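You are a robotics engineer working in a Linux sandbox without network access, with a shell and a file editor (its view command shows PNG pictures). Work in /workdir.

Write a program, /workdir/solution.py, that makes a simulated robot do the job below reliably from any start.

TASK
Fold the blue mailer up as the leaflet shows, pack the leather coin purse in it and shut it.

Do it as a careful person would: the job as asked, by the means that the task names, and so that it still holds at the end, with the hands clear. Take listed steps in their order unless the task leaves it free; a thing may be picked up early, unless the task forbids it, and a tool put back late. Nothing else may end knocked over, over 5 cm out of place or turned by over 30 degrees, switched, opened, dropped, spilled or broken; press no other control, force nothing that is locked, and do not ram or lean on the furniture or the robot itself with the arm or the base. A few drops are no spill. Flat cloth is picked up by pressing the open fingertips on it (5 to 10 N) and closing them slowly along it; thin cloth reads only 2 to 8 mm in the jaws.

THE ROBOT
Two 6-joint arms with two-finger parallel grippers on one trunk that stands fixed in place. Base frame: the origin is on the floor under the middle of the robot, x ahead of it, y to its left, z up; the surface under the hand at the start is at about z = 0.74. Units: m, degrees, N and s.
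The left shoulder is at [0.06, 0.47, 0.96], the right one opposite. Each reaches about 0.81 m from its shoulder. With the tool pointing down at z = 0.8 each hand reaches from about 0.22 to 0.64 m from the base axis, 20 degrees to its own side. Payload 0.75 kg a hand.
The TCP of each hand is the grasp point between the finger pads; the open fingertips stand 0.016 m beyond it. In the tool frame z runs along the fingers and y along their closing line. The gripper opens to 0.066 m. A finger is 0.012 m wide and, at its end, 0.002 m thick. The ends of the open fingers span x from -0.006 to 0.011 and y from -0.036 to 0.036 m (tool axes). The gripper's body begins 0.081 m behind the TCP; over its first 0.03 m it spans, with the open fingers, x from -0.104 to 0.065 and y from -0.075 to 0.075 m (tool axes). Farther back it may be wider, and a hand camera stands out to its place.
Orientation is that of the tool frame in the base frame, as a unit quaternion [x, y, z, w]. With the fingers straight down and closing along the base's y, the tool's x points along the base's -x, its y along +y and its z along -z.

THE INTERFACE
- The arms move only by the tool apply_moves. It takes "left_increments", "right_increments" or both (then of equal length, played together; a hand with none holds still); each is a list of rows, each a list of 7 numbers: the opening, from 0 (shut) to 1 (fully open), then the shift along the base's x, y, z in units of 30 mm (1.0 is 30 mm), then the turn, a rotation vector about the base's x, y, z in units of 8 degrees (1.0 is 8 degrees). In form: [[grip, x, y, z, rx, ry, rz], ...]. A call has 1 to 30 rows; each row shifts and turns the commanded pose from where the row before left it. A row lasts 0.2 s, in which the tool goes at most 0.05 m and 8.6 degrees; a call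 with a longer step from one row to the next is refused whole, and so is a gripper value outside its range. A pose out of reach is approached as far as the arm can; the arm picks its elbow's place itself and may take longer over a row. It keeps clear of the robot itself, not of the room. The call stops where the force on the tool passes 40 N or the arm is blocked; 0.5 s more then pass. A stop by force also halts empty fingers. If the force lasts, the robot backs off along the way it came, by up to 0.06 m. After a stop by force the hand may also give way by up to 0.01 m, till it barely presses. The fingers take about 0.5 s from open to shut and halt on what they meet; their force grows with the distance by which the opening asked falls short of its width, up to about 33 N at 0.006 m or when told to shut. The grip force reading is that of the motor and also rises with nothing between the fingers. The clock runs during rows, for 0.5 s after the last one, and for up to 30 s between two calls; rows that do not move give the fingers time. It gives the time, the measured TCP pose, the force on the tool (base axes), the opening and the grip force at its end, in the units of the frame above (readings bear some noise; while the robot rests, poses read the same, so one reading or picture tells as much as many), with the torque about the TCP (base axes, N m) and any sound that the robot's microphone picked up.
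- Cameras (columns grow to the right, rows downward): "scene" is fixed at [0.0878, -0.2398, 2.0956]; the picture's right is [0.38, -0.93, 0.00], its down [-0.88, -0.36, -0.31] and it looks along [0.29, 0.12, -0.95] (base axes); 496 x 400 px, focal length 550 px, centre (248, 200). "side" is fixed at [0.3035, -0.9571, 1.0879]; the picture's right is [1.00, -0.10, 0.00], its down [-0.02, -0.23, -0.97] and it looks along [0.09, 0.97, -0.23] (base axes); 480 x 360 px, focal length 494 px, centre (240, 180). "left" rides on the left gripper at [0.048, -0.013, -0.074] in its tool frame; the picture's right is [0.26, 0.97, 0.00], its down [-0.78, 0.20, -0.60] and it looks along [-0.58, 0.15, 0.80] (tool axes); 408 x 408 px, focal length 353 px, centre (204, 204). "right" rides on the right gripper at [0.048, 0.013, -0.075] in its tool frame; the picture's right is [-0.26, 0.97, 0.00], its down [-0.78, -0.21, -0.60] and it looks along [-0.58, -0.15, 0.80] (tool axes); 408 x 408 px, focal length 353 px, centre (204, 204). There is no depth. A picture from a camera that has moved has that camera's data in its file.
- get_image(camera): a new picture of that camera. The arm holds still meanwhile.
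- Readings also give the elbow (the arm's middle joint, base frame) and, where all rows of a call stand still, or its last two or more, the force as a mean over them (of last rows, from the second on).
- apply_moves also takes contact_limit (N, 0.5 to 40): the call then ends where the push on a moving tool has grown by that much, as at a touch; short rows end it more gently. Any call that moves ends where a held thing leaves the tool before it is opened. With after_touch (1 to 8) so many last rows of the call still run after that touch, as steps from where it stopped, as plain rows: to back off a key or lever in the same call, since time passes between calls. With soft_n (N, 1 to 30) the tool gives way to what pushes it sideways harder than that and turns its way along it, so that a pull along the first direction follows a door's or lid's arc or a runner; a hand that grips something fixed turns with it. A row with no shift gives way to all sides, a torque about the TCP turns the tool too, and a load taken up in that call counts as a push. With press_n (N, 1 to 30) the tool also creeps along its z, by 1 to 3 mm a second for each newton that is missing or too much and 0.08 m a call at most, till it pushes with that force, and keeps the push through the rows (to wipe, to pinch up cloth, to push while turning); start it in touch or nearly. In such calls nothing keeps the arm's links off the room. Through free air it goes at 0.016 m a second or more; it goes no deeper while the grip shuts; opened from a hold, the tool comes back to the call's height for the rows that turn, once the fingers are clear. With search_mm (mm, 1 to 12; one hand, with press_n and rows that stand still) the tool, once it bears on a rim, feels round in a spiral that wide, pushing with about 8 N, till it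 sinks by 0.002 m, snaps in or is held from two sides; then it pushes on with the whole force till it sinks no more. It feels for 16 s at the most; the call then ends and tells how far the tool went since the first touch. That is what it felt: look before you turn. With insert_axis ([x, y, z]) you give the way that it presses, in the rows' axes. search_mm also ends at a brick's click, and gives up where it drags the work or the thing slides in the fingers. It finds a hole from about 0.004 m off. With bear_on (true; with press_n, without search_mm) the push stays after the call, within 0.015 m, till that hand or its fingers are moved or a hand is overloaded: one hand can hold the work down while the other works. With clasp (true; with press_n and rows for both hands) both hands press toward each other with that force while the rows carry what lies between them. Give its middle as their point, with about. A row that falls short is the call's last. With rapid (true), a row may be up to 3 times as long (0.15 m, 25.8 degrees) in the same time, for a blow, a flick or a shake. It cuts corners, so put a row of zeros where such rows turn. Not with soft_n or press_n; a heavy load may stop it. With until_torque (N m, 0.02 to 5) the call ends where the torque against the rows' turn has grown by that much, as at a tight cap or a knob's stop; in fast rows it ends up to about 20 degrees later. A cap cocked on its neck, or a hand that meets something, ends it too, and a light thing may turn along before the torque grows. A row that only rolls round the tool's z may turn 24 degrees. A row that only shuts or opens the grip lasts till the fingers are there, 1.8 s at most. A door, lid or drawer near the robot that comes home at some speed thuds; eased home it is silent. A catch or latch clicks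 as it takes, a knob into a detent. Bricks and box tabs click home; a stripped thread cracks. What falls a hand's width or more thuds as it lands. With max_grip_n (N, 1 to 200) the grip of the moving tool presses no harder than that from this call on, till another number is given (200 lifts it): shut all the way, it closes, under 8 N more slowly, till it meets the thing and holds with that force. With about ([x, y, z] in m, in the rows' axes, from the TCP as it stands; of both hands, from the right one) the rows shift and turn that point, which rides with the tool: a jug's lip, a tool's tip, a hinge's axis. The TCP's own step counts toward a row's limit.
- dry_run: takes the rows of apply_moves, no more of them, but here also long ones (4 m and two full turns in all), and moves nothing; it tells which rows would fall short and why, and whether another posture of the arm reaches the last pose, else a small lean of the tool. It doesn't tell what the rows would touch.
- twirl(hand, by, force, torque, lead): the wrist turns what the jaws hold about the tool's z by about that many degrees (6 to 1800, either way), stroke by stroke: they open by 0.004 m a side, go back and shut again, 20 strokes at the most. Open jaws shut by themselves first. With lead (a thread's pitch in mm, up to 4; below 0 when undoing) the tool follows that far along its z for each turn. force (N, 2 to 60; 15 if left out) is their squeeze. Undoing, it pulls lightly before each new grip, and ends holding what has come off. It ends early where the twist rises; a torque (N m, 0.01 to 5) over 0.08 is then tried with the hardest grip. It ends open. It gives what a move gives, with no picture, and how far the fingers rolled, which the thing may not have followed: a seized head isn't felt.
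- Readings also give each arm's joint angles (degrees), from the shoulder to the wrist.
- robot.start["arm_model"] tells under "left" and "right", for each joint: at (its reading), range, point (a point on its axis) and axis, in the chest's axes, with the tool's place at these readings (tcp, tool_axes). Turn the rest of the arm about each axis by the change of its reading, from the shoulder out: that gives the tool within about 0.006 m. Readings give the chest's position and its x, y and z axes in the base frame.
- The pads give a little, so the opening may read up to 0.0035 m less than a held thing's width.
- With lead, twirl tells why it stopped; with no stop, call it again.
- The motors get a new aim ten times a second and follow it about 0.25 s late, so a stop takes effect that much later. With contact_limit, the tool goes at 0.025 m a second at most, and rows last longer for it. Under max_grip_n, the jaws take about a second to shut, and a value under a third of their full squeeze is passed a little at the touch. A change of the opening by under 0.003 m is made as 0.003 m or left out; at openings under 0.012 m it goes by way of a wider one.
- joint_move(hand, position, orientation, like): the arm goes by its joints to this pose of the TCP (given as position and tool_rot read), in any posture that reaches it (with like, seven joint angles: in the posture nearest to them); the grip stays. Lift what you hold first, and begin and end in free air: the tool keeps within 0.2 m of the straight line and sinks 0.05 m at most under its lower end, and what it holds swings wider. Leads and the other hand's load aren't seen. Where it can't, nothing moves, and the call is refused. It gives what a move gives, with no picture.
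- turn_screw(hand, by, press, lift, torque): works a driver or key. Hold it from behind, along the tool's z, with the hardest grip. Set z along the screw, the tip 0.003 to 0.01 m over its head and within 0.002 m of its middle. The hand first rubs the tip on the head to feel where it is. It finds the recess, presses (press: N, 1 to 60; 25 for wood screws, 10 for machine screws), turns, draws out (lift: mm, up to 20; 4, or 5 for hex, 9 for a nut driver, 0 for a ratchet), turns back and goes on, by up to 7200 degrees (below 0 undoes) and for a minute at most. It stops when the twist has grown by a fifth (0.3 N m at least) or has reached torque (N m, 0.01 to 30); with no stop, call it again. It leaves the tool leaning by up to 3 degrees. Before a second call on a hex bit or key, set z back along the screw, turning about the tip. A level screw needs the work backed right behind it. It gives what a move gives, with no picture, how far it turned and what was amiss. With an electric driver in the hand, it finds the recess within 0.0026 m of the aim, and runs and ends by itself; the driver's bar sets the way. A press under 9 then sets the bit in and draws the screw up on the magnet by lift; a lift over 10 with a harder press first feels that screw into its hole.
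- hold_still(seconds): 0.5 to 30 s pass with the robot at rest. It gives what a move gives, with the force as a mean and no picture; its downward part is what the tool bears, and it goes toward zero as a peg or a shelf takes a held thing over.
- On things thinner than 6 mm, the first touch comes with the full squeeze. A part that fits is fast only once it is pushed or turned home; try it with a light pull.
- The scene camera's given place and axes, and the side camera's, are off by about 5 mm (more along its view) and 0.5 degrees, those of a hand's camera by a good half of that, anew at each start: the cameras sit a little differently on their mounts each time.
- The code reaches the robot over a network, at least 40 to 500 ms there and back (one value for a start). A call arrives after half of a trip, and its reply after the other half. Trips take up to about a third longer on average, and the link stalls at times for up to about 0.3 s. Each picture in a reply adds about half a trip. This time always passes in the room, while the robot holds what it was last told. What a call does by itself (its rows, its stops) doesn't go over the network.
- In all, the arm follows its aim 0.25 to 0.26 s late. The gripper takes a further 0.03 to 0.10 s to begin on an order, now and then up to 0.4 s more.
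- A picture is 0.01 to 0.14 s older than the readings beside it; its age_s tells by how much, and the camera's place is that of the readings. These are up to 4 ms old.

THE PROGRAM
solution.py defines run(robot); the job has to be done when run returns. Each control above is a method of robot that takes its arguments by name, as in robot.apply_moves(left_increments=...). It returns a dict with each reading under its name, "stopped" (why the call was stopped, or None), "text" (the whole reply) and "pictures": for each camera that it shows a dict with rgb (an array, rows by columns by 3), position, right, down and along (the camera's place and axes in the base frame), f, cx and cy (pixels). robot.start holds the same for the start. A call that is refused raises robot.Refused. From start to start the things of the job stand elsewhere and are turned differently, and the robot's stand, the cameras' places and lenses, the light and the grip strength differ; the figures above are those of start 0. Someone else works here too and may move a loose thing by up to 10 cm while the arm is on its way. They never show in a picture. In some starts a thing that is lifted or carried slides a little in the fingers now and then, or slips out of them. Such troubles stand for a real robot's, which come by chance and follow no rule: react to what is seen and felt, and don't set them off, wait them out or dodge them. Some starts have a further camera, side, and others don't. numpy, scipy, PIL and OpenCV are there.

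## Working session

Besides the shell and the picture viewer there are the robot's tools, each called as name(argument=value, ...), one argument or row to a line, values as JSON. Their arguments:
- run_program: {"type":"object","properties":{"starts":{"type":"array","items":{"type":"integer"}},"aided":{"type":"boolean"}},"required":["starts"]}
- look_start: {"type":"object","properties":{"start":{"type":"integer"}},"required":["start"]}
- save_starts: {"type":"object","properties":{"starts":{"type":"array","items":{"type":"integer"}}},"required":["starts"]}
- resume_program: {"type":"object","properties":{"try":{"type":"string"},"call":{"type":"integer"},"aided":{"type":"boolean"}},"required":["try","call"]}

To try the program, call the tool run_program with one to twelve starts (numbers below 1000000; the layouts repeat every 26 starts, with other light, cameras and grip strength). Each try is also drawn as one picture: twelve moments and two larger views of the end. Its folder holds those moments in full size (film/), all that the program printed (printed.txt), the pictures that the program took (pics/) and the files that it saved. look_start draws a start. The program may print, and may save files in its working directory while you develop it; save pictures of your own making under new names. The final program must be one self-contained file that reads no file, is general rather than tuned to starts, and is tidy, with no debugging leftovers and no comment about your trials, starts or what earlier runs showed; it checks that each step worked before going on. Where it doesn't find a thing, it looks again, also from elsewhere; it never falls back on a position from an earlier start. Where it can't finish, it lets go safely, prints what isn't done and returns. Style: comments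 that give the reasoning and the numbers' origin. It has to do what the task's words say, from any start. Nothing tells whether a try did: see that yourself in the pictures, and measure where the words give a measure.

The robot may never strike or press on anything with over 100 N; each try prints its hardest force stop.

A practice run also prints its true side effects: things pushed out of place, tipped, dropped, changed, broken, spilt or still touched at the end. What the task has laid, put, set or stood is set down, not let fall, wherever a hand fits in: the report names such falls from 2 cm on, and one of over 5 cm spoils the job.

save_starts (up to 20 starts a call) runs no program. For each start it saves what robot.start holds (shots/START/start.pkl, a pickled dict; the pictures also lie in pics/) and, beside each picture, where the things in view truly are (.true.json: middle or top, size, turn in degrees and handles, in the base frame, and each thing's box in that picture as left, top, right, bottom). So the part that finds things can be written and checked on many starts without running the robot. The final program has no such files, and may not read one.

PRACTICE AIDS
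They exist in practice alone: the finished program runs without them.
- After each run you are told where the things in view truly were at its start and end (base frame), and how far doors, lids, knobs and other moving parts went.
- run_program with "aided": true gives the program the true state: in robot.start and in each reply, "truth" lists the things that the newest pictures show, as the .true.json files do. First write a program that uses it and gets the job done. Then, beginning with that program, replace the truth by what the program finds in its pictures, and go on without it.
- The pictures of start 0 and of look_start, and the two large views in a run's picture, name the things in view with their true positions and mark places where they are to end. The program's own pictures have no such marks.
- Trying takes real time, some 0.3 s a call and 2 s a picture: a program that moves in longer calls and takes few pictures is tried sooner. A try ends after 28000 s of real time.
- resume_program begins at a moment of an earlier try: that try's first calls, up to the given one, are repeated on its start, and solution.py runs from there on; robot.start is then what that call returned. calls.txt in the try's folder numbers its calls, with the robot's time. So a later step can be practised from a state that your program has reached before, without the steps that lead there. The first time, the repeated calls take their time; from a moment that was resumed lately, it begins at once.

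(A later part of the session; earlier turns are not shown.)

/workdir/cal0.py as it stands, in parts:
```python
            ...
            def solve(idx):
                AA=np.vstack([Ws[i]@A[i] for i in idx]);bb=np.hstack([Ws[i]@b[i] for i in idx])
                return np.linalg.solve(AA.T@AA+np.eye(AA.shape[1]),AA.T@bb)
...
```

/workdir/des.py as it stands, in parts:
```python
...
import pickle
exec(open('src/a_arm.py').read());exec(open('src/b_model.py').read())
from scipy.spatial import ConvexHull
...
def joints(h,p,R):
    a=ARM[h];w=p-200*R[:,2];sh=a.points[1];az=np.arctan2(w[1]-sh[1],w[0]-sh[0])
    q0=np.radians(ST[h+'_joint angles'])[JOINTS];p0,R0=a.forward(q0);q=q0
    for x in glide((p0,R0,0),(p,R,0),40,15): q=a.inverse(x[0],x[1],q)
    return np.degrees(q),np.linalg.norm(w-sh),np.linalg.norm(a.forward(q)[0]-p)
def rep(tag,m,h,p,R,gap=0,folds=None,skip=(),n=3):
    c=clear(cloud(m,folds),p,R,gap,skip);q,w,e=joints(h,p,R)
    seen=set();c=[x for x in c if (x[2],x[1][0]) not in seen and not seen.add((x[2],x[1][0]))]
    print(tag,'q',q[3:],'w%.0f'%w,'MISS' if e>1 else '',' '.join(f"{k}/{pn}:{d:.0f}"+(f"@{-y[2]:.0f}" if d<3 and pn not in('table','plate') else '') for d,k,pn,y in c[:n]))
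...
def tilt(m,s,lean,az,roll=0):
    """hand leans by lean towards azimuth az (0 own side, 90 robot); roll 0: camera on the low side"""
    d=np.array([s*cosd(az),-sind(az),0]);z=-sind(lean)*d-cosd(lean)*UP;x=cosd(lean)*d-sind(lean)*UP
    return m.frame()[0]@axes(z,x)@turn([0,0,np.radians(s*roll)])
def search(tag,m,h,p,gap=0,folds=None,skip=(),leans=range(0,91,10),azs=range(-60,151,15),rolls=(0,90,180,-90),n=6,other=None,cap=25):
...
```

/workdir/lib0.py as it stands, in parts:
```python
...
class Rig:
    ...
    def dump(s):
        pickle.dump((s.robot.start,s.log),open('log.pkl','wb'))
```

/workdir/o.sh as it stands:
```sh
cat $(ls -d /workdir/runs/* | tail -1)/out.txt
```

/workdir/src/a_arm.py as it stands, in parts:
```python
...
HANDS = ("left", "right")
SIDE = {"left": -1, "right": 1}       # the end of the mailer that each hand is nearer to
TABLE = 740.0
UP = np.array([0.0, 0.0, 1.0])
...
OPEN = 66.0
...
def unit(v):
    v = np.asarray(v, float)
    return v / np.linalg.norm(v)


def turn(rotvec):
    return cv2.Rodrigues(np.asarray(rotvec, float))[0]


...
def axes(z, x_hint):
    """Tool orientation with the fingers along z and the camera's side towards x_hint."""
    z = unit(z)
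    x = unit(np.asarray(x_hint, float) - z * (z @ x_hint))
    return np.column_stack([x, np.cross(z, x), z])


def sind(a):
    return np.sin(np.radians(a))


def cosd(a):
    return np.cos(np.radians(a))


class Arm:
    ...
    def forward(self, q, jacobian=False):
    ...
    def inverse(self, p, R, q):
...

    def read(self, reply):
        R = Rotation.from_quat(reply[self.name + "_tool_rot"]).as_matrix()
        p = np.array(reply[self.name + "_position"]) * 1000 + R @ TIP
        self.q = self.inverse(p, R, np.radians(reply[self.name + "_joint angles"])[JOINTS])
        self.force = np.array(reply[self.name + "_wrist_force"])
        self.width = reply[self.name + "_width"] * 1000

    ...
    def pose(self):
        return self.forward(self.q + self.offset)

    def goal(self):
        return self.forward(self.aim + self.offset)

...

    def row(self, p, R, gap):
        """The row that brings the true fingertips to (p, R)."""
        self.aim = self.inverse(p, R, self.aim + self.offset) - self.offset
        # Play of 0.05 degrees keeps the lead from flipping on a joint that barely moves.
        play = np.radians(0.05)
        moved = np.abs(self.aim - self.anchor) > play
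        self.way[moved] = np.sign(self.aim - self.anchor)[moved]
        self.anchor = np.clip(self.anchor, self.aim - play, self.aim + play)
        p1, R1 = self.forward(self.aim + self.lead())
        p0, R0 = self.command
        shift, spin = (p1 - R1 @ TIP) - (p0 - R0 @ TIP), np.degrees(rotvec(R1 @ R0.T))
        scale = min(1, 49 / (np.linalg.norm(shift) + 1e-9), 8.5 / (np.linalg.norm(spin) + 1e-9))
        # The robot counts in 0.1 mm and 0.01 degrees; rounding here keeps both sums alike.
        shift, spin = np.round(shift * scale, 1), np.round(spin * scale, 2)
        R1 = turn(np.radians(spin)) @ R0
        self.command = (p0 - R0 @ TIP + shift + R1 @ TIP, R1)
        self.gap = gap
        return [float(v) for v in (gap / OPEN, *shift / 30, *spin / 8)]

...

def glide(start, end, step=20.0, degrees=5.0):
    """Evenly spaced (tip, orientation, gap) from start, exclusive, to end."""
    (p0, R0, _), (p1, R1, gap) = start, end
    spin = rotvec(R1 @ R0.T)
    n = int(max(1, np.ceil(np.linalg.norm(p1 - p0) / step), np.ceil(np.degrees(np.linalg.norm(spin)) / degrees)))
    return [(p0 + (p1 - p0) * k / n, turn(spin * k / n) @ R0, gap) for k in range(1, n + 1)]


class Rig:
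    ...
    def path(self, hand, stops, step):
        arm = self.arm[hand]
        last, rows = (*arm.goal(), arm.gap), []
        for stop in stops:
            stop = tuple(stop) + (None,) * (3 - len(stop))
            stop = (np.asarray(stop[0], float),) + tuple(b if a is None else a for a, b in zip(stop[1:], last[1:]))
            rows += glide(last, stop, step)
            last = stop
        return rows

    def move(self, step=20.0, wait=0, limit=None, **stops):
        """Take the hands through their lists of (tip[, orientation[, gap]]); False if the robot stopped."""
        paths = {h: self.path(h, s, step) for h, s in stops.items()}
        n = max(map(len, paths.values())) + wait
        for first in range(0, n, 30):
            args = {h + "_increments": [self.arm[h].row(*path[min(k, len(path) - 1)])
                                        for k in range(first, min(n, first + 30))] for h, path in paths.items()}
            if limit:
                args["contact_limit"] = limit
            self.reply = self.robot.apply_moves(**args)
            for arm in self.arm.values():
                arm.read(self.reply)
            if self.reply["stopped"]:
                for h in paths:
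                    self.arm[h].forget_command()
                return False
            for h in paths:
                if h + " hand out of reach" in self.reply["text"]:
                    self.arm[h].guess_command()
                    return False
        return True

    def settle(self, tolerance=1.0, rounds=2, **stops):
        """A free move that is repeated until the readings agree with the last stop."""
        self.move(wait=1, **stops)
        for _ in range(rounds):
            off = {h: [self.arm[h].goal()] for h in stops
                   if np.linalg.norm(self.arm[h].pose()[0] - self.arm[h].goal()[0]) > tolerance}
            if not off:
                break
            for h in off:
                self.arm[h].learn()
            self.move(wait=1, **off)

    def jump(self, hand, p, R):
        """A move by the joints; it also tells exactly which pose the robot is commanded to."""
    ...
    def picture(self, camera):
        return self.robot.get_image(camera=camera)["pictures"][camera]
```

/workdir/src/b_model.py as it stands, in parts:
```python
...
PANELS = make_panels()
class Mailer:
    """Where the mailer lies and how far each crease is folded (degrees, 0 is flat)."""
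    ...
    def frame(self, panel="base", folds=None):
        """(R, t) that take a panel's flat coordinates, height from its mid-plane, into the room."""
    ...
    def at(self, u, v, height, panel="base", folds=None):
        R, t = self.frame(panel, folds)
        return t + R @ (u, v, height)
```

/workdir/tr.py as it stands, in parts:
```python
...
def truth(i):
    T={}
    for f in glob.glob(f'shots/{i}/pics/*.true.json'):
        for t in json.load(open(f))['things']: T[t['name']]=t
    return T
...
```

```bash
cd /workdir && head -5 runs/027_start20/calls.txt | cut -c1-200; tail -3 runs/027_start20/calls.txt | cut -c1-200; cat > d1.py <<'E'
from des import *
m=Mailer(340,0,-90);m.fold.update({'left wing':20})
search('hold base back100',m,'right',m.at(50,-20,1),folds={'back':100},skip=('base',),leans=range(20,61,5),azs=range(-30,16,15),n=6)
search('hold flap back135',m,'right',m.at(110,-10,1),folds={'back':135},skip=('right outer',),leans=range(20,61,5),azs=range(-30,16,15),n=6)
search('hold lid',m,'right',m.at(10,160,1),skip=('lid',),leans=range(20,61,5),azs=range(-30,91,15),n=8,cap=2.5)
m=Mailer(380,0,-90);m.fold.update({'left wing':20,'back':80})
search('hold base front135',m,'right',m.at(35,5,1),folds={'front':135},skip=('base',),leans=range(20,61,5),azs=range(-30,16,15),n=6)
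m.fold.update({'front':88,'left front ear':92,'right front ear':92,'left back ear':92,'right back ear':92})
search('grip front',m,'right',m.at(35,-78,0,'front'),gap=2,skip=('front',),leans=range(0,61,5),azs=[0],rolls=(0,180),n=16,cap=5)
E
python3 d1.py
```

```text
1 0.8 s joint_move
2 1.7 s joint_move
3 6.6 s apply_moves
4 7.6 s apply_moves
5 8.7 s apply_moves
73 451.1 s apply_moves
74 455.2 s apply_moves
75 456.5 s apply_moves
hold base back100
    45 15 90 clear 4 ('d405', 'right wing') q [134.  24. -64.] w369 
    45 15 -90 clear 3 ('d405', 'plate') q [-223.   24.  113.] w369 
    50 15 0 clear -1 ('rail', 'right wing') q [ 142.   31. -162.] w361 
    55 15 0 clear -1 ('cam', 'right inner') q [ 146.   39. -167.] w356 
    50 15 90 clear -2 ('rail', 'right inner') q [141.  32. -72.] w361 
    50 15 -90 clear -2 ('rail', 'right inner') q [-216.   32.  106.] w361 
hold flap back135
    40 0 0 clear 9 ('f+', 'right wing') q [  92.   30. -135.] w361 
    40 0 90 clear 8 ('f-', 'right top') q [ 91.  30. -45.] w361 
    40 0 -90 clear 8 ('f+', 'right top') q [ 95.  30. 132.] w361 
    45 0 0 clear 8 ('f+', 'right top') q [ 101.   35. -146.] w356 
    40 -15 0 clear 8 ('f+', 'right top') q [  72.   39. -130.] w390 
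    40 15 0 clear 8 ('f-', 'right top') q [ 121.   22. -147.] w340 
hold lid
    20 15 0 clear 2 ('f-', 'tuck') q [ 13.  54. -38.] w578 
    20 15 90 clear 2 ('f+', 'tuck') q [13. 54. 51.] w578 
    20 15 180 clear 2 ('f+', 'tuck') q [ 14.  52. 141.] w578 
    20 15 -90 clear 2 ('f-', 'tuck') q [  13.   52. -128.] w578 
    20 30 0 clear 2 ('f-', 'tuck') q [  7.  50. -19.] w571 
    20 30 90 clear 2 ('f+', 'tuck') q [ 7. 49. 70.] w571 
    20 30 180 clear 2 ('f+', 'tuck') q [  7.  47. 160.] w571 
    20 30 -90 clear 2 ('f-', 'tuck') q [   7.   48. -109.] w571 
hold base front135
    20 0 -90 clear -1 ('cam', 'right wing') q [  22.   37. -148.] w491 
    25 0 -90 clear -3 ('f+', 'front') q [ 32.  33. 202.] w479 
    30 0 -90 clear -4 ('f+', 'front') q [ 44.  30. 189.] w469 
    20 15 180 clear -6 ('f-', 'front') q [ 16.  31. 142.] w481 
    20 15 -90 clear -6 ('f+', 'front') q [  16.   32. -127.] w481 
    25 15 0 clear -6 ('rail', 'lid') q [ 24.  26. -46.] w467 
grip front
    0 0 0 clear 5 ('f+', 'base') q [ -0.  61. -31.] w511 
    0 0 180 clear 5 ('f+', 'base') q [  0.  59. 148.] w511 
    5 0 0 clear 5 ('f+', 'base') q [  3.  54. -34.] w496 
    5 0 180 clear 5 ('f+', 'base') q [  3.  52. 145.] w496 
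    10 0 0 clear 5 ('f+', 'base') q [  8.  47. -38.] w482 
    10 0 180 clear 5 ('f+', 'base') q [  8.  46. 140.] w482 
    15 0 0 clear 5 ('f+', 'base') q [ 13.  41. -44.] w468 
    15 0 180 clear 5 ('f+', 'right front ear') q [ 14.  39. 135.] w468 
    20 0 0 clear 5 ('f+', 'base') q [ 21.  35. -52.] w454 
    20 0 180 clear 5 ('f+', 'right front ear') q [ 22.  34. 126.] w454 
    25 0 0 clear 5 ('f+', 'base') q [ 31.  30. -62.] w441 
    25 0 180 clear 5 ('f+', 'right front ear') q [ 33.  29. 115.] w441 
    30 0 0 clear 5 ('f-', 'right front ear') q [ 45.  27. -76.] w429 
    30 0 180 clear 5 ('f+', 'right front ear') q [ 47.  26. 100.] w429 
    35 0 0 clear 5 ('f-', 'right front ear') q [ 61.  25. -94.] w418 
    40 0 0 clear 5 ('f-', 'right front ear') q [  78.   26. -111.] w409 
```

```bash
cd /workdir && cat > d1.py <<'E'
from des import *
m=Mailer(340,0,-90);m.fold.update({'left wing':20})
search('hold base back100',m,'right',m.at(66,-22,1),folds={'back':100},skip=('base',),leans=range(30,56,5),azs=range(-15,16,5),n=6)
m=Mailer(255,0,-90);m.fold.update({'left wing':20})
search('hold base back100 x255',m,'right',m.at(66,-15,1),folds={'back':90},skip=('base',),leans=range(30,56,5),azs=range(-30,16,5),n=6)
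search('hold flap back135',m,'right',m.at(125,-5,1),folds={'back':135},skip=('right outer','right top','right inner'),leans=range(20,61,5),azs=range(-30,16,15),n=6)
m=Mailer(380,0,-90);m.fold.update({'left wing':20,'back':80})
search('hold base front135',m,'right',m.at(66,8,1),folds={'front':135},skip=('base',),leans=range(20,61,5),azs=range(-15,16,5),n=8)
m.fold.update({'front':88,'left front ear':92,'right front ear':92,'left back ear':92,'right back ear':92})
for l in (30,40,45,50):
  for r in(0,180): rep(f'grip {l} {r}',m,'right',m.at(35,-78,0,'front'),tilt(m,1,l,0,r),2,skip=('front',))
E
python3 d1.py
```

```text
hold base back100
    40 15 90 clear 6 ('f-', 'right outer') q [123.  19. -54.] w365 
    45 5 90 clear 5 ('f-', 'right outer') q [113.  29. -56.] w368 
    45 10 -90 clear 5 ('cam', 'right wing') q [-234.   27.  117.] w361 
    40 10 90 clear 5 ('d405', 'right wing') q [111.  21. -48.] w370 
    45 10 90 clear 4 ('f-', 'right outer') q [123.  27. -61.] w361 
    45 15 90 clear 4 ('f-', 'right outer') q [134.  26. -67.] w356 
hold base back100 x255
    45 -5 90 clear 0 ('d405', 'right wing') q [116.  33. -64.] w335 
    45 0 90 clear 0 ('cam', 'plate') q [126.  31. -68.] w327 
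    50 0 90 clear -1 ('rail', 'right inner') q [131.  39. -75.] w321 
    50 -5 90 clear -1 ('rail', 'right inner') q [122.  39. -71.] w330 
    50 -10 90 clear -1 ('rail', 'right inner') q [112.  40. -67.] w339 
    50 -15 90 clear -1 ('rail', 'right inner') q [104.  42. -64.] w349 
hold flap back135
    40 -15 90 clear 15 ('f+', 'right back ear') q [ 90.  35. -56.] w321 
    35 -15 90 clear 15 ('f+', 'right back ear') q [ 82.  30. -45.] w326 
    30 -15 90 clear 14 ('f+', 'right back ear') q [ 70.  27. -32.] w332 
    30 -30 0 clear 10 ('f-', 'right back ear') q [  57.   35. -123.] w355 
    25 -30 180 clear 10 ('cam', 'right wing') q [48. 33. 66.] w359 
    30 -30 180 clear 10 ('f+', 'right back ear') q [58. 35. 55.] w355 
hold base front135
    45 5 90 clear 5 ('f-', 'right outer') q [ 92.  31. -39.] w418 
    40 10 90 clear 5 ('f-', 'right front ear') q [ 86.  24. -28.] w418 
    45 10 90 clear 4 ('f-', 'right outer') q [101.  28. -43.] w410 
    45 0 90 clear 4 ('d405', 'right wing') q [ 85.  35. -37.] w427 
    35 15 90 clear 1 ('f-', 'right front ear') q [71. 19. -7.] w422 
    40 15 90 clear 1 ('f-', 'right front ear') q [ 94.  21. -31.] w412 
    45 15 90 clear 1 ('f-', 'right front ear') q [110.  25. -48.] w403 
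    40 5 90 clear 0 ('d405', 'right wing') q [ 79.  28. -26.] w425 
grip 30 0 q [ 45.  27. -76.] w429  f-/right front ear:18 f+/base:19 rail/right wing:37
grip 30 180 q [ 47.  26. 100.] w429  f+/right front ear:9 f+/base:19 rail/right wing:37
grip 40 0 q [  78.   26. -111.] w409  f-/right front ear:9 f+/base:18 cam/right front ear:35
grip 40 180 q [81. 26. 65.] w409  f+/right front ear:0@46 f+/base:19 d405/right inner:21
grip 45 0 q [  93.   29. -127.] w401  f-/right front ear:5 f+/base:17 cam/right top:29
grip 45 180 q [95. 30. 50.] w401  f+/right front ear:-4@48 d405/right inner:12 f+/base:19
grip 50 0 q [ 104.   33. -139.] w394  f-/right front ear:1@49 f+/base:17 cam/right outer:23
grip 50 180 q [105.  34.  39.] w394  f+/right front ear:-9@49 d405/right inner:3 d405/table:7
```

```bash
cd /workdir && python3 - <<'E'
s=open('src/a_arm.py').read()
s=s.replace('''    def read(self, reply):''','''    def route(self, p, R, gap):
        """Stops on a straight line to (p, R), the wrist joints turning evenly, so that the wrist neither
        stretches out on the way nor meets its limits."""
        q0 = self.aim + self.offset
        q1 = self.inverse(p, R, q0)
        if q1[4] < 0:
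            q1 = q1 * (1, 1, 1, 1, -1, 1) + (0, 0, 0, np.pi, 0, np.pi)
        q1[3:] = (q1[3:] + np.pi) % (2 * np.pi) - np.pi
        p0, stops = self.forward(q0)[0], []
        n = int(max(1, np.linalg.norm(p - p0) / 30, np.degrees(np.abs(q1 - q0).max()) / 6))
        for t in np.arange(1, n + 1) / n:
            q = q0 + (q1 - q0) * t
            for _ in range(4):
                tip, _, J = self.forward(q, True)
                q[:3] += np.linalg.solve(J[:3, :3].T @ J[:3, :3] + 100 * np.eye(3), J[:3, :3].T @ (p0 + (p - p0) * t - tip))
            stops.append((*self.forward(q), gap))
        return stops

    def read(self, reply):''')
s=s.replace("def glide(start, end, step=20.0, degrees=5.0):","def glide(start, end, step=20.0, degrees=7.5):")
s=s.replace('''    def settle(self''','''    def travel(self, **goals):
        return self.move(step=40, **{h: self.arm[h].route(*goal) for h, goal in goals.items()})

    def settle(self''')
open('src/a_arm.py','w').write(s)
E
cat > src/dev.py <<'E'


# ---------------- development only
import pickle, os, sys
np.set_printoptions(suppress=True, linewidth=200, precision=1)
RESUME = None
def short(n):
    n = n.replace('blue mailer ', '').replace('lid wing', 'wing').replace('wall top', 'top').replace(' wall', '').replace(' flap', '')
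    return {'blue mailer': 'base', 'leather coin purse': 'purse'}.get(n, n)
def load_log(name):
    L = []
    with open(f'/workdir/runs/{name}/log.pkl', 'rb') as f:
        while True:
            try: L.append(pickle.load(f))
            except EOFError: return L
class Spy:
    def __init__(s, robot):
        s.robot = robot; s.start = robot.start; s.Refused = robot.Refused; s.n = 0; s.ex = None; s.truth = {}; s.fresh = []
        s.out = open('out.txt', 'w'); s.f = open('log.pkl', 'wb'); s.state = None
        if RESUME:
            s.state = pickle.load(open(f'/workdir/runs/{RESUME[0]}/state{RESUME[1]}.pkl', 'rb')); s.n = RESUME[1]
            s.start = s.state['start']; s.truth = s.state['truth']
        pickle.dump(s.start, s.f); s.see(robot.start)
    def see(s, r):
        for t in r.get('truth', []): s.truth[short(t['name'])] = t
        if 'truth' in r: s.fresh = [short(t['name']) for t in r['truth']]
    def __getattr__(s, name):
        def f(**kw):
            try: r = getattr(s.robot, name)(**kw)
            except s.robot.Refused as e: r = dict(refused=str(e))
            s.n += 1
            pickle.dump((s.n, name, kw, r), s.f); s.f.flush()
            if 'refused' in r: s.say('REFUSED', name, r['refused'][:200]); raise s.robot.Refused(r['refused'])
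            s.see(r)
            if name != 'get_image':
                ex = [l for l in r['text'].split('\n') if l and not l.startswith(('left_', 'right_', 'time_s', 'chest', 'stops so far', 'every row')) and 'joints allow a turn' not in l]
                if ex and ex != s.ex: s.say('TEXT', str(ex)[:200])
                s.ex = ex
            return r
        return f
    def say(s, *a): print(s.n, *a, file=s.out, flush=True)
    def angles(s):
        ab = lambda n: ''.join(w[0] for w in n.split()).upper() if ' ' in n else n
        return ' '.join(f"{ab(n)}={t['now']:.0f}" for n, t in sorted(s.truth.items()) if 'now' in t and abs(t['now']) >= 2 and n in s.fresh)
    def mailer(s, old=None):
        b = s.truth['base']; m = Mailer(b['centre'][0] * 1000, b['centre'][1] * 1000, b['yaw'])
        if old and 'base' not in s.fresh: m.x, m.y, m.yaw = old.x, old.y, old.yaw
        for n in m.fold:
            if n in s.truth: m.fold[n] = s.truth[n]['now']
        N = [n for n in m.fold if n in s.fresh]
        def res(x):
            m.x, m.y, m.yaw = x; r = []
            for n in N:
                u, v = PANELS[n][1]; v = v or {'front ear': -74.9, 'back ear': 74.9, 'wing': 148.5}.get(n.split(' ', 1)[-1], 0)
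                r += list(m.at(u, v, 0, n)[:2] - np.array(s.truth[n]['pivot'][:2]) * 1000)
            return np.array(r)
        if len(N) >= 4:
            x = np.array([m.x, m.y, m.yaw], float)
            for _ in range(3):
                r = res(x); x = x - np.linalg.lstsq(np.array([(res(x + e * .01) - r) / .01 for e in np.eye(3)]).T, r, rcond=None)[0]
            res(x)
        return m
E
cat > src/dev2.py <<'E'
class X(Job):
    """aided job"""
    def __init__(s, robot):
        s.sp = Spy(robot); s.rig = Rig(s.sp); s.m = None; s.arm = s.rig.arm
        s.arm['left'].offset = np.radians([0.38, -0.23, 0.09, -0.71, -0.19, -1.85]); s.arm['right'].offset = np.radians([-0.79, 0.86, -1.64, 1.99, 1.82, -0.34])
        if s.sp.state:
            for h in HANDS: s.arm[h].__dict__.update(s.sp.state['arm'][h])
            s.m = s.sp.state['m']; m = Mailer(0, 0, 0); m.__dict__.update(s.m); s.m = m
        else:
            for h in HANDS: s.rig.jump(h, *s.arm[h].pose())
        s.look()
    def look(s, *a, **k):
        s.m = s.sp.mailer(s.m)
    def mark(s, tag, pics=('scene',)):
        for c in pics: s.rig.picture(c)
        s.look(); s.sp.say('=====', tag, s.sp.angles(), 'box %.1f %.1f %.1f' % (s.m.x, s.m.y, s.m.yaw))
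        pickle.dump(dict(start=s.sp.start, truth=s.sp.truth, arm={h: s.arm[h].__dict__ for h in HANDS}, m=s.m.__dict__), open(f'state{s.sp.n}.pkl', 'wb'))
    def note(s, tag, h=None):
        m = s.sp.mailer(s.m); txt = ''
        if h:
            a = s.arm[h]; B = s.m.frame()[0]
            txt = f"{h[0]} at {B.T @ (a.pose()[0] - s.m.at(0, 0, -1))} err {B.T @ (a.pose()[0] - a.goal()[0])} F {np.round(B.T @ a.force)} w{a.width:.0f}"
        s.sp.say(tag, txt, s.sp.angles(), '| %.0f %.0f %.1f' % (m.x, m.y, m.yaw), s.sp.truth['base'].get('tilt') or '')
    def find_purse(s):
        t = s.sp.truth['purse']; return np.array(t['centre'][:2]) * 1000, t['yaw']
E
cat > go.sh <<'E'
cat src/a_arm.py src/b_model.py src/d_steps.py src/dev.py src/dev2.py $1 > solution.py
E
cat > src/d_steps.py <<'E'


# ---------------------------------------------------------------- the job
OTHER = {"left": "right", "right": "left"}


def leaning(yaw, hand, lean, towards=0.0, roll=0.0):
    """The hand leans from upright towards its own side (0) or the robot (90). Unrolled, its camera is
    on the low side; rolled by 90 it faces the robot and the fingers close along the lean."""
    s = SIDE[hand]
    d = np.array([s * cosd(towards), -sind(towards), 0])
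    R = axes(-sind(lean) * d - cosd(lean) * UP, cosd(lean) * d - sind(lean) * UP)
    return turn(UP * np.radians(yaw)) @ R @ turn(UP * np.radians(s * roll))


class Job:
    def at(self, hand, u, v, z):
        """A point by the mailer: u towards this hand's side, z above the table."""
        return self.m.at(SIDE[hand] * u, v, z - 1)

    def tilt(self, hand, lean, towards=0.0, roll=0.0):
        return leaning(self.m.yaw, hand, lean, towards, roll)

    def home(self, *hands):
        self.rig.travel(**{h: (np.array([370.0, -SIDE[h] * 250, TABLE + 150]), leaning(-90, h, 8), OPEN) for h in hands or HANDS})

    def rise(self, hand, *by):
        arm = self.arm[hand]
        arm.push = np.zeros(3)
        p = arm.goal()[0]
        self.rig.move(**{hand: [(p + self.m.frame()[0] @ (SIDE[hand] * u, v, z),) for u, v, z in by]})

    def hold(self, hand, u, v, R, force=24, via=(50, 0, 60)):
        """Pin the card to the table with the shut fingertips."""
        self.rig.travel(**{hand: (self.at(hand, u + via[0], v + via[1], via[2]), R, 0)})
        self.rig.move(**{hand: [(self.at(hand, u, v, 14),)]})
        self.rig.move(step=3, **{hand: [(self.at(hand, u, v, 1),)]})
        self.arm[hand].push = -force * UP
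        self.rig.move(**{hand: [self.arm[hand].goal()]})
        self.note("hold", hand)

    def slide(self, x, y, yaw, u, v):
        """Drag the blank with a fingertip of each hand on it."""
        start = np.array([self.m.x, self.m.y, self.m.yaw])
        R = {h: self.tilt(h, 8, 0, 90) for h in HANDS}
        self.rig.travel(**{h: (self.at(h, u, v, 70), R[h], 0) for h in HANDS})
        self.rig.move(**{h: [(self.at(h, u, v, 12),)] for h in HANDS})
        self.rig.move(step=3, **{h: [(self.at(h, u, v, 1),)] for h in HANDS})
        stops = {h: [] for h in HANDS}
        for t in np.linspace(0, 1, 6):
            m = Mailer(*(start + t * ((x, y, yaw) - start)))
            for h in HANDS:
                stops[h].append((m.at(SIDE[h] * u, v, 0), leaning(m.yaw, h, 8, 0, 90)))
        for h in HANDS:
            self.arm[h].push = -7 * UP + 3.5 * unit(stops[h][-1][0] - stops[h][0][0])
        self.rig.move(step=10, **stops)
        for h in HANDS:
            self.note("slid", h)
            self.arm[h].push = np.zeros(3)
        self.rig.move(**{h: [self.arm[h].goal(), (self.arm[h].goal()[0] + 60 * UP,)] for h in HANDS})

    def park_purse(self):
        (x, y), yaw = self.find_purse()
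        yaw = (yaw + 90 + 90) % 180 - 90 - 90
        R = axes(-UP, (cosd(yaw), sind(yaw), 0))
        rig = self.rig
        rig.travel(right=(np.array([x, y, TABLE + 70]), R, OPEN))
        rig.move(step=10, right=[((x, y, TABLE + 9),)])
        rig.move(wait=5, right=[((x, y, TABLE + 9), R, 44)])
        self.note("purse", "right")
        R = axes(-UP, (0, -1, 0))
        rig.move(right=[((x, y, TABLE + 15),), ((500, -340, TABLE + 15), R), ((500, -340, TABLE + 9),)])
        rig.move(wait=2, right=[((500, -340, TABLE + 9), R, OPEN)])
        rig.move(right=[((500, -340, TABLE + 70),)])

    def peel(self, hand, panel, edge, along, lean, press, enough, top=50):
        """Raise a flat flap by friction: the pad of the outer finger is pressed against its edge and lifts it."""
        rig, arm = self.rig, self.arm[hand]
        for attempt in range(6):
            B = self.m.frame()[0]
            inward, along_ = -B @ (*PANELS[panel][2], 0), B @ along
            R = turn(np.radians(6) * np.cross(inward, UP)) @ axes(-sind(lean) * along_ - cosd(lean) * UP, along_)
            corner = 5 * R[:, 0] - OPEN / 2 * R[:, 1] * np.sign(R[:, 1] @ inward)
            point = lambda angle: self.m.at(*edge, -1, panel, {panel: angle}) - corner
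            if attempt == 0:
                rig.travel(**{hand: (point(0) - 6 * inward + 60 * UP, R, OPEN)})
            rig.settle(**{hand: [(point(0) - 6 * inward + 10 * UP, R)]})
            rig.move(step=3, **{hand: [(point(0) - 6 * inward - 4 * UP,)]})
            sink = (arm.pose()[0] - point(0))[2] * UP
            flat = self.m.fold[panel] < 4
            force = press if flat else 0.6 * press
            arm.push = force * inward - 2 * UP
            rig.move(step=2, wait=1, **{hand: [(point(0) + 1.6 * inward + sink - UP,)]})
            self.note("engaged", hand)
            arm.push = force * inward
            rig.move(step=2, **{hand: [(point(a) + 1.6 * inward + sink,) for a in range(5, (top // 2 if flat else top) + 1, 5)]})
            self.note("lifted", hand)
            arm.push = np.zeros(3)
            p = arm.goal()[0]
            rig.move(**{hand: [(point(0) - 12 * inward + UP * (p - point(0))[2],)]})
            self.look()
            self.note("rest")
            if self.m.fold[panel] > enough:
                return True
        return False

    def behind_wing(self, hand, angle):
        """Shut fingers under the edge of the wing, as they push the back wall to this angle."""
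        lean = np.interp(angle, (0, 45), (54, 80))
        R = self.tilt(hand, lean, -8)
        folds = {"back": angle + 0.0}
        edge = self.m.at(SIDE[hand] * 114.8, 160, -1, hand + " wing", folds)
        behind = -self.m.frame("back", folds)[0][:, 2]
        depth = np.interp(angle, (0, 30), (8, 22))
        # The fingers widen from 10 by 4 mm at their tips: by 0.42 and 0.22 along x, by 0.47 along y.
        flank = (R[:, 0] * (5 + 0.42 * depth if R[:, 0] @ behind > 0 else -5 - 0.22 * depth) * min(1, 3 * abs(R[:, 0] @ behind))
                 + R[:, 1] * (2 + 0.47 * depth) * np.clip(3 * R[:, 1] @ behind, -1, 1))
        return edge + flank + depth * R[:, 2], R, 0

    def back_wall(self):
        rig = self.rig
        self.hold("right", 10, 160, self.tilt("right", 25, 15, 90))
        self.peel("left", "left wing", (-114.8, 160), (0, -1, 0), 25, 5.5, 20, 60)
        self.rise("left", (20, 0, 40))
        self.rise("right", (0, 0, 50))
        self.look()
        self.hold("right", 66, -20, self.tilt("right", 45, 5, 90))
        p, R, _ = self.behind_wing("left", 0)
        out = self.m.frame()[0] @ (-1, 0, 0)
        p[2] = max(p[2], TABLE + 5)
        rig.travel(left=(p + 30 * out + 40 * UP, R, 0))
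        rig.move(step=8, left=[(p + 25 * out,), (p,)])
        self.note("under", "left")
        for a0, a1 in ((4, 20), (25, 50), (55, 100)):
            rig.move(step=6, left=[self.behind_wing("left", a) for a in range(a0, a1 + 1, 4)])
            self.note("back", "left")
        rig.move(left=[self.behind_wing("left", a) for a in range(90, 25, -10)])
        self.rise("right", (0, 0, 15))
        self.look()
        self.hold("right", 120, -8, self.tilt("right", 40, -15, 90), via=(0, 0, 20))
        rig.move(step=8, left=[self.behind_wing("left", a) for a in range(40, 141, 5)])
        self.note("over", "left")
        rig.robot.hold_still(seconds=20)
        self.note("over", "left")
        rig.move(left=[self.behind_wing("left", a) for a in range(130, 55, -10)])
        self.rise("left", (60, 0, 0))
        self.rise("right", (0, 0, 15), (60, 0, 50))
        self.home()
E
cat > e15.py <<'E'
def run(robot):
    j=X(robot)
    j.park_purse();j.home();j.mark('parked')
    j.slide(340,0,-90,112,72);j.home();j.mark('slid')
    j.back_wall();j.mark('back',('scene','side','left','right'))
E
sh go.sh e15.py
```

```text
(no output)
```

run_program(
  starts=[20],
  aided=true,
)

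```text
start 20: the program ran to its end; ended at 154 s after 64 calls; force stops 0; side effects: none; picture: runs/028_start20/film.png
truly, at the start (base frame, m): blue mailer middle [0.383, 0.064, 0.741], turned -94.0 degrees; leather coin purse middle [0.456, -0.198, 0.752], turned 50.0 degrees; blue mailer inside top [0.387, 0.063, 0.742], turned -94.0 degrees; blue mailer left outer wall middle [0.391, 0.174, 0.741], turned to -0.0 degrees (shut 90.0, open 0.0); blue mailer left wall top middle [0.393, 0.201, 0.741], turned to -0.0 degrees (shut 90.0, open 0.0); blue mailer left inner wall middle [0.395, 0.226, 0.741], turned to 0.0 degrees (shut 90.0, open 0.0); blue mailer left front ear middle [0.318, 0.175, 0.741], turned to -0.0 degrees (shut 90.0, open 0.0); blue mailer left back ear middle [0.464, 0.164, 0.741], turned to 0.0 degrees (shut 90.0, open 0.0); blue mailer front wall middle [0.309, 0.069, 0.741], turned to 0.0 degrees (shut 90.0, open 0.0); blue mailer back wall middle [0.458, 0.058, 0.741], turned to -0.0 degrees (shut 90.0, open 0.0); blue mailer left lid wing middle [0.54, 0.146, 0.741], turned to 0.0 degrees (shut 90.0, open 0.0); blue mailer lid middle [0.531, 0.052, 0.741], turned to -0.0 degrees (shut 90.0, open 0.0); blue mailer right outer wall middle [0.375, -0.047, 0.741], turned to -0.0 degrees (shut 90.0, open 0.0); blue mailer right front ear middle [0.302, -0.037, 0.741], turned to -0.0 degrees (shut 90.0, open 0.0); blue mailer right back ear middle [0.448, -0.048, 0.741], turned to 0.0 degrees (shut 90.0, open 0.0); blue mailer right inner wall middle [0.371, -0.099, 0.741], turned to 0.0 degrees (shut 90.0, open 0.0)
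truly, at the end (base frame, m): blue mailer middle [0.343, 0.0, 0.741], turned -94.0 degrees; leather coin purse middle [0.499, -0.337, 0.752], turned 91.0 degrees; blue mailer inside top [0.347, 0.0, 0.743], turned -94.0 degrees; blue mailer right inner wall middle [0.333, -0.163, 0.742], turned to -0.0 degrees (shut 90.0, open 0.0); blue mailer left inner wall middle [0.353, 0.163, 0.741], turned to -0.0 degrees (shut 90.0, open 0.0); blue mailer right wall top middle [0.334, -0.137, 0.741], turned to 0.7 degrees (shut 90.0, open 0.0); blue mailer left wall top middle [0.352, 0.138, 0.741], turned to -0.0 degrees (shut 90.0, open 0.0); blue mailer right outer wall middle [0.336, -0.11, 0.741], turned to -0.0 degrees (shut 90.0, open 0.0); blue mailer right back ear middle [0.41, -0.11, 0.742], turned to 0.0 degrees (shut 90.0, open 0.0); blue mailer left outer wall middle [0.35, 0.111, 0.741], turned to 0.0 degrees (shut 90.0, open 0.0); blue mailer left back ear middle [0.423, 0.102, 0.742], turned to 0.0 degrees (shut 90.0, open 0.0); blue mailer left front ear middle [0.276, 0.111, 0.741], turned to 0.0 degrees (shut 90.0, open 0.0); blue mailer right front ear middle [0.263, -0.101, 0.741], turned to 0.0 degrees (shut 90.0, open 0.0); blue mailer right lid wing middle [0.487, -0.103, 0.744], turned to 0.1 degrees (shut 90.0, open 0.0); blue mailer left lid wing middle [0.498, 0.083, 0.752], turned to 30.8 degrees (shut 90.0, open 0.0); blue mailer back wall middle [0.418, -0.004, 0.742], turned to 1.5 degrees (shut 90.0, open 0.0)
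truly, parts that move: blue mailer left outer wall turns from 90 (shut) to 0 (open) degrees: -0 at the start, -0 to -0 on the way, 0 at the end; blue mailer left wall top turns from 90 (shut) to 0 (open) degrees: -0 at the start, -0 to -0 on the way, -0 at the end; blue mailer left inner wall turns from 90 (shut) to 0 (open) degrees: 0 at the start, 0 to 0 on the way, -0 at the end; blue mailer left front ear turns from 90 (shut) to 0 (open) degrees: -0 at the start, -0 to -0 on the way, 0 at the end; blue mailer left back ear turns from 90 (shut) to 0 (open) degrees: 0 at the start, 0 to 0 on the way, 0 at the end; blue mailer front wall turns from 90 (shut) to 0 (open) degrees: 0 at the start, 0 to 0 on the way, 0 at the end; blue mailer back wall turns from 90 (shut) to 0 (open) degrees: -0 at the start, -0 to 6.8 on the way, 1.5 at the end; blue mailer left lid wing turns from 90 (shut) to 0 (open) degrees: 0 at the start, 0 to 45.3 on the way, 30.8 at the end
```

```bash
cd /workdir && sh o.sh
```

```text
5 purse r at [256.3  92.2   7. ] err [ 1.1 -0.7 -2. ] F [-0. -1.  8.] w46  | 383 64 -94.4 
10 ===== parked  box 382.9 63.5 -94.4
14 slid l at [-45.3  19.8   3.5] err [ 5.3 -5.5  2.5] F [ 4.  5. -2.] w0  | 351 10 -92.2 
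14 slid r at [174.3  42.8   1.9] err [1.5 0.5 0.9] F [-12.  10.   1.] w0  | 351 10 -92.2 
17 ===== slid  box 350.6 9.9 -92.3
21 hold r at [  8.7 160.5   1.5] err [-1.3  0.5  0.5] F [-20.  19.  18.] w0  | 350 9 -92.3 
27 engaged l at [-80.5 165.3   6.5] err [0.1 0.8 1. ] F [-22. -17.   9.] w66  | 349 8 -92.4 
28 lifted l at [-70.4 163.1  30.3] err [ 5.7 -1.5  4.9] F [-3. -1. -6.] w66 LW=11 | 349 8 -92.5 
29 rest  LW=11 | 349 8 -92.5 
34 engaged l at [-81.9 164.5   6.5] err [-1.3  0.   1. ] F [-17. -12.   7.] w66 LW=11 | 349 8 -92.5 
35 lifted l at [-71.7 161.7  30.8] err [-9.1 -2.8 -8.9] F [-25. -19.   2.] w65 LW=45 | 349 7 -92.7 
36 rest  LW=21 | 349 7 -92.6 
42 hold r at [ 62.8 -20.2   2.3] err [-3.2 -0.2  1.3] F [-0.  0. 25.] w0 LW=21 | 345 6 -93.2 
44 under l at [-114.9  160.9    4.7] err [-3.8  1.2 -0.3] F [-10. -17.   8.] w0 LW=22 | 346 5 -93.2 
45 back l at [-103.1  159.5   31. ] err [-2.5  1.8 -0.7] F [ -4. -11.   5.] w0 back=7 LW=42 lid=4 | 346 5 -93.4 
46 back l at [-90.3 126.1  79. ] err [1.6 3.5 5.4] F [  4.  15. -10.] w0 LW=31 | 346 5 -93.4 
47 back l at [-86.8  34.2 109.6] err [2.  3.4 3.2] F [ 3. 11. -9.] w0 LW=31 | 346 5 -93.4 
53 hold r at [120.4  -5.1   2.2] err [0.3 2.9 1.2] F [ 4. -3. 32.] w0 LW=31 | 344 2 -93.4 
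55 over l at [-82.4 -31.3  66.1] err [2.7 3.6 3.2] F [1. 5. 2.] w0  | 344 2 -93.4 
56 over l at [-82.4 -31.3  66.1] err [2.7 3.6 3.2] F [1. 5. 2.] w0  | 344 2 -93.4 
64 ===== back LW=31 box 342.7 0.3 -93.6
```

```bash
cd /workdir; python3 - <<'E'
s=open('src/a_arm.py').read()
s=s.replace('''    def row(self, p, R, gap):
        """The row that brings the true fingertips to (p, R)."""
''','''    def row(self, p, R, gap, push):
        """The row that brings the true fingertips to (p, R), pushing there with this force."""
        self.push = push
''')
s=s.replace('''    """Evenly spaced (tip, orientation, gap) from start, exclusive, to end."""
    (p0, R0, _), (p1, R1, gap) = start, end''','''    """Evenly spaced (tip, orientation, gap, push) from start, exclusive, to end."""
    (p0, R0, _, f0), (p1, R1, gap, f1) = start, end''')
s=s.replace("turn(spin * k / n) @ R0, gap) for k","turn(spin * k / n) @ R0, gap, f0 + (f1 - f0) * k / n) for k")
s=s.replace("last, rows = (*arm.goal(), arm.gap), []","last, rows = (*arm.goal(), arm.gap, arm.push), []")
s=s.replace("(None,) * (3 - len(stop))","(None,) * (4 - len(stop))")
s=s.replace("(tip[, orientation[, gap]])","(tip[, orientation[, gap[, push]]])")
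open('src/a_arm.py','w').write(s)
s=open('des.py').read()
s=s.replace("glide((p0,R0,0),(p,R,0),40,15)","glide((p0,R0,0,0),(p,R,0,0),40,15)")
open('des.py','w').write(s)
s=open('src/d_steps.py').read()
i=s.index("    def peel(")
s=s[:i]+'''    def peel(self, hand, hinge, panel, edge, inward, along, lean, press, top):
        """Raise a flap by friction: the pad of the outer finger is pressed against its edge and lifts it."""
        rig, arm, m = self.rig, self.arm[hand], self.m
        B, rest = m.frame()[0], max(0.0, m.fold[hinge])
        flat_inward = unit((*inward, 0))
        inward = B @ flat_inward
        along = np.cross(inward, UP) * np.sign(np.cross(inward, UP) @ B @ (*along, 0))
        R = turn(np.radians(6) * np.cross(inward, UP)) @ axes(-sind(lean) * along - cosd(lean) * UP, along)
        corner = 5 * R[:, 0] - OPEN / 2 * R[:, 1] * np.sign(R[:, 1] @ inward)
        point = lambda angle: m.at(*edge, -1, panel, {hinge: angle}) - corner
        height = (point(rest) + corner)[2] - TABLE
        under = min(height, 12)
        outside = point(rest) - 6 * inward - under * UP
        if height < 12:
            outside += inward * min(0, (point(0) - point(rest)) @ inward)
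        rig.travel(**{hand: (outside + (under + 25) * UP, R, OPEN)})
        sink = 0 * UP
        if height < 12:
            rig.settle(**{hand: [(outside + 10 * UP,)]})
            rig.move(step=3, **{hand: [(outside - 4 * UP,)]})
            sink = (arm.pose()[0] - outside)[2] * UP
        else:
            rig.move(step=10, **{hand: [(outside,)]})
        rig.move(step=2, wait=1, **{hand: [(point(rest) + 1.6 * inward + sink - (under + 1) * UP, R, OPEN, press * inward - 2 * UP)]})
        self.note("engaged", hand)
        for a0, a1 in ((rest + 2, 15), (max(15, rest) + 2, 30), (max(30, rest) + 2, top)):
            stops = []
            for a in np.arange(a0, a1 + 1, 3):
                radial = m.frame(panel, {hinge: a})[0] @ flat_inward
                deep = np.interp(a, (35, 60), (under, 12))
                stops.append((point(a) + 1.6 * inward + sink - deep * UP, R, OPEN, np.interp(a, (35, 60), (press, 1)) * radial))
            if stops:
                rig.move(step=3, **{hand: stops})
                self.note("lifted", hand)
        rig.move(**{hand: [(point(a) - 10 * inward - 10 * UP, R, OPEN, 0 * UP) for a in np.arange(top - 5, 0.4 * top, -8)]})
        self.rise(hand, (0, 0, 25))
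        self.look()
        self.note("rest")

    def back_wall(self):
        rig = self.rig
        self.hold("right", -50, -20, self.tilt("right", 40, 0, 90))
        for attempt in range(4):
            self.peel("left", "back", "left wing", (-95, 186.6), (0.315, -0.949), (-1, 0), 30, 5, 70)
            if self.m.fold["back"] > 28:
                break
        self.rise("left", (50, 0, 0))
        self.rise("right", (0, 0, 30))
        self.look()
        self.hold("right", 120, -8, self.tilt("right", 40, -15, 90), via=(0, 0, 30))
        m = self.m
        # The fingertips push behind the lid, the hand a little behind the lid's plane so that it clears the wing.
        def behind(angle, u=-55, off=0):
            folds = {"back": angle}
            B = m.frame("lid", folds)[0]
            return m.at(u, 175, -4 - off, "lid", folds), None, 0
        rest = m.fold["back"]
        R = self.tilt("left", 85, -10)
        self.note("rest")
'''
open('src/d_steps.py','w').write(s)
E
cat > e15.py <<'E'
RESUME=('028_start20',17)
def run(robot):
    j=X(robot)
    j.back_wall();j.mark('back',('scene','side','left','right'))
E
sh go.sh e15.py
```

```text
(no output)
```

resume_program(
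  try="028_start20",
  call=17,
  aided=true,
)

```text
start 20: the program ran to its end; ended at 140 s after 52 calls; force stops 0; side effects: pk mailer right side is still touched; picture: runs/029_start20/film.png
truly, at the start (base frame, m): blue mailer middle [0.383, 0.064, 0.741], turned -94.0 degrees; leather coin purse middle [0.456, -0.198, 0.752], turned 50.0 degrees; blue mailer inside top [0.387, 0.063, 0.742], turned -94.0 degrees; blue mailer left outer wall middle [0.391, 0.174, 0.741], turned to -0.0 degrees (shut 90.0, open 0.0); blue mailer left wall top middle [0.393, 0.201, 0.741], turned to -0.0 degrees (shut 90.0, open 0.0); blue mailer left inner wall middle [0.395, 0.226, 0.741], turned to 0.0 degrees (shut 90.0, open 0.0); blue mailer left front ear middle [0.318, 0.175, 0.741], turned to -0.0 degrees (shut 90.0, open 0.0); blue mailer left back ear middle [0.464, 0.164, 0.741], turned to 0.0 degrees (shut 90.0, open 0.0); blue mailer front wall middle [0.309, 0.069, 0.741], turned to 0.0 degrees (shut 90.0, open 0.0); blue mailer back wall middle [0.458, 0.058, 0.741], turned to -0.0 degrees (shut 90.0, open 0.0); blue mailer left lid wing middle [0.54, 0.146, 0.741], turned to 0.0 degrees (shut 90.0, open 0.0); blue mailer lid middle [0.531, 0.052, 0.741], turned to -0.0 degrees (shut 90.0, open 0.0); blue mailer right outer wall middle [0.375, -0.047, 0.741], turned to -0.0 degrees (shut 90.0, open 0.0); blue mailer right front ear middle [0.302, -0.037, 0.741], turned to -0.0 degrees (shut 90.0, open 0.0); blue mailer right back ear middle [0.448, -0.048, 0.741], turned to 0.0 degrees (shut 90.0, open 0.0); blue mailer right inner wall middle [0.371, -0.099, 0.741], turned to 0.0 degrees (shut 90.0, open 0.0)
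truly, at the end (base frame, m): blue mailer middle [0.347, 0.006, 0.741], turned -92.0 degrees; leather coin purse middle [0.499, -0.337, 0.752], turned 91.0 degrees; blue mailer inside top [0.351, 0.005, 0.743], turned -92.0 degrees; blue mailer right wall top middle [0.343, -0.132, 0.741], turned to 0.5 degrees (shut 90.0, open 0.0); blue mailer right outer wall middle [0.344, -0.105, 0.741], turned to -0.1 degrees (shut 90.0, open 0.0); blue mailer right inner wall middle [0.342, -0.158, 0.741], turned to -0.0 degrees (shut 90.0, open 0.0); blue mailer right front ear middle [0.271, -0.098, 0.741], turned to 0.0 degrees (shut 90.0, open 0.0); blue mailer right back ear middle [0.415, -0.103, 0.751], turned to 0.0 degrees (shut 90.0, open 0.0); blue mailer left lid wing middle [0.489, 0.095, 0.787], turned to 1.3 degrees (shut 90.0, open 0.0); blue mailer left back ear middle [0.422, 0.109, 0.751], turned to 0.0 degrees (shut 90.0, open 0.0); blue mailer right lid wing middle [0.484, -0.093, 0.787], turned to 0.0 degrees (shut 90.0, open 0.0); blue mailer front wall middle [0.273, 0.008, 0.741], turned to 0.1 degrees (shut 90.0, open 0.0); blue mailer back wall middle [0.42, 0.003, 0.752], turned to 27.0 degrees (shut 90.0, open 0.0); blue mailer tuck flap middle [0.548, -0.001, 0.818], turned to -0.0 degrees (shut 90.0, open 0.0); blue mailer lid middle [0.485, 0.001, 0.786], turned to 0.4 degrees (shut 90.0, open 0.0); blue mailer left wall top middle [0.352, 0.143, 0.741], turned to -0.0 degrees (shut 90.0, open 0.0)
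truly, parts that move: blue mailer left outer wall turns from 90 (shut) to 0 (open) degrees: -0 at the start, -0 to -0 on the way, 0 at the end; blue mailer left wall top turns from 90 (shut) to 0 (open) degrees: -0 at the start, -0 to -0 on the way, -0 at the end; blue mailer left inner wall turns from 90 (shut) to 0 (open) degrees: 0 at the start, 0 to 0 on the way, -0 at the end; blue mailer left front ear turns from 90 (shut) to 0 (open) degrees: -0 at the start, -0 to -0 on the way, 0 at the end; blue mailer left back ear turns from 90 (shut) to 0 (open) degrees: 0 at the start, 0 to 0 on the way, 0 at the end; blue mailer front wall turns from 90 (shut) to 0 (open) degrees: 0 at the start, 0 to 0.1 on the way, 0.1 at the end; blue mailer back wall turns from 90 (shut) to 0 (open) degrees: -0 at the start, -0 to 58.7 on the way, 27 at the end; blue mailer left lid wing turns from 90 (shut) to 0 (open) degrees: 0 at the start, 0 to 14.8 on the way, 1.3 at the end
```

```bash
cd /workdir && sh o.sh
```

```text
21 hold r at [-51.4 -19.4   1.3] err [-1.4  0.6  0.4] F [-13.   9.  19.] w0  | 351 10 -92.4 
25 engaged l at [-79.1 156.9   6.7] err [1.  1.3 0.9] F [ 7. 19. -7.] w66  | 351 10 -92.3 
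26 lifted l at [-79.  151.9  41.5] err [1.2 0.1 2. ] F [ 6. 21. -6.] w66 back=9 LW=4 lid=9 | 350 9 -92.3 
27 lifted l at [-78.8 137.7  73.9] err [ 1.3 -1.4  1.3] F [ 7. 18. -3.] w66 back=20 LW=6 lid=15 | 350 9 -92.3 
29 lifted l at [-78.3  71.8 120.3] err [ 1.8  0.1 -0.6] F [ 9. 14. -4.] w66 back=3 | 350 9 -92.3 
31 rest  back=3 | 350 9 -92.3 
37 engaged l at [-79.6 156.4   9. ] err [0.5 1.  3.3] F [ 7. 24. -5.] w66 back=4 | 350 9 -92.2 
38 lifted l at [-79.3 151.5  37.2] err [ 0.8 -0.5  4.8] F [ 6. 19. -6.] w66 back=11 LW=3 lid=6 | 349 9 -92.3 
39 lifted l at [-79.5 137.5  68.6] err [ 0.6 -2.   3. ] F [ 3. 11. -4.] w66 back=20 LW=5 lid=14 | 349 9 -92.2 
41 lifted l at [-81.4  74.6 120.7] err [-1.2  2.   0.2] F [ 9. 16. -3.] w66 back=57 LW=10 lid=12 | 349 9 -92.2 
43 rest  back=22 | 349 9 -92.1 
46 engaged l at [-79.  144.7  47.5] err [ 1.1 -1.3  3.4] F [ 8. 21. -2.] w66 back=23 | 349 9 -92.1 
47 lifted l at [-76.2 132.4  61.1] err [ 3.9 -5.3 -1.1] F [ 8. 15. -6.] w66 back=32 | 349 9 -92.1 
49 lifted l at [-82.1  73.5 118.6] err [-1.9  2.3 -1.7] F [ 9. 18. -6.] w66 back=58 LW=15 lid=10 | 349 8 -92.1 
51 rest  back=26 | 349 8 -92.0 
54 engaged l at [-78.1 140.3  55.5] err [ 2.  -1.6  2.2] F [ 6. 18. -3.] w66 back=27 | 349 8 -92.0 
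55 lifted l at [-78.  134.   66.6] err [ 2.1 -2.3  1.9] F [ 6. 17. -3.] w66 back=32 | 349 8 -92.0 
57 lifted l at [-83.   73.8 118.7] err [-2.9  3.1 -1.8] F [ 9. 18. -5.] w66 back=59 LW=14 lid=9 | 349 8 -92.0 
59 rest  back=27 | 349 8 -92.0 
65 hold r at [119.1  -6.7   2.1] err [-0.9  1.3  1.1] F [-1. -2. 28.] w0 back=27 | 347 6 -91.8 
65 rest  back=27 | 347 6 -91.8 
69 ===== back back=27 box 347.4 5.6 -91.8
```

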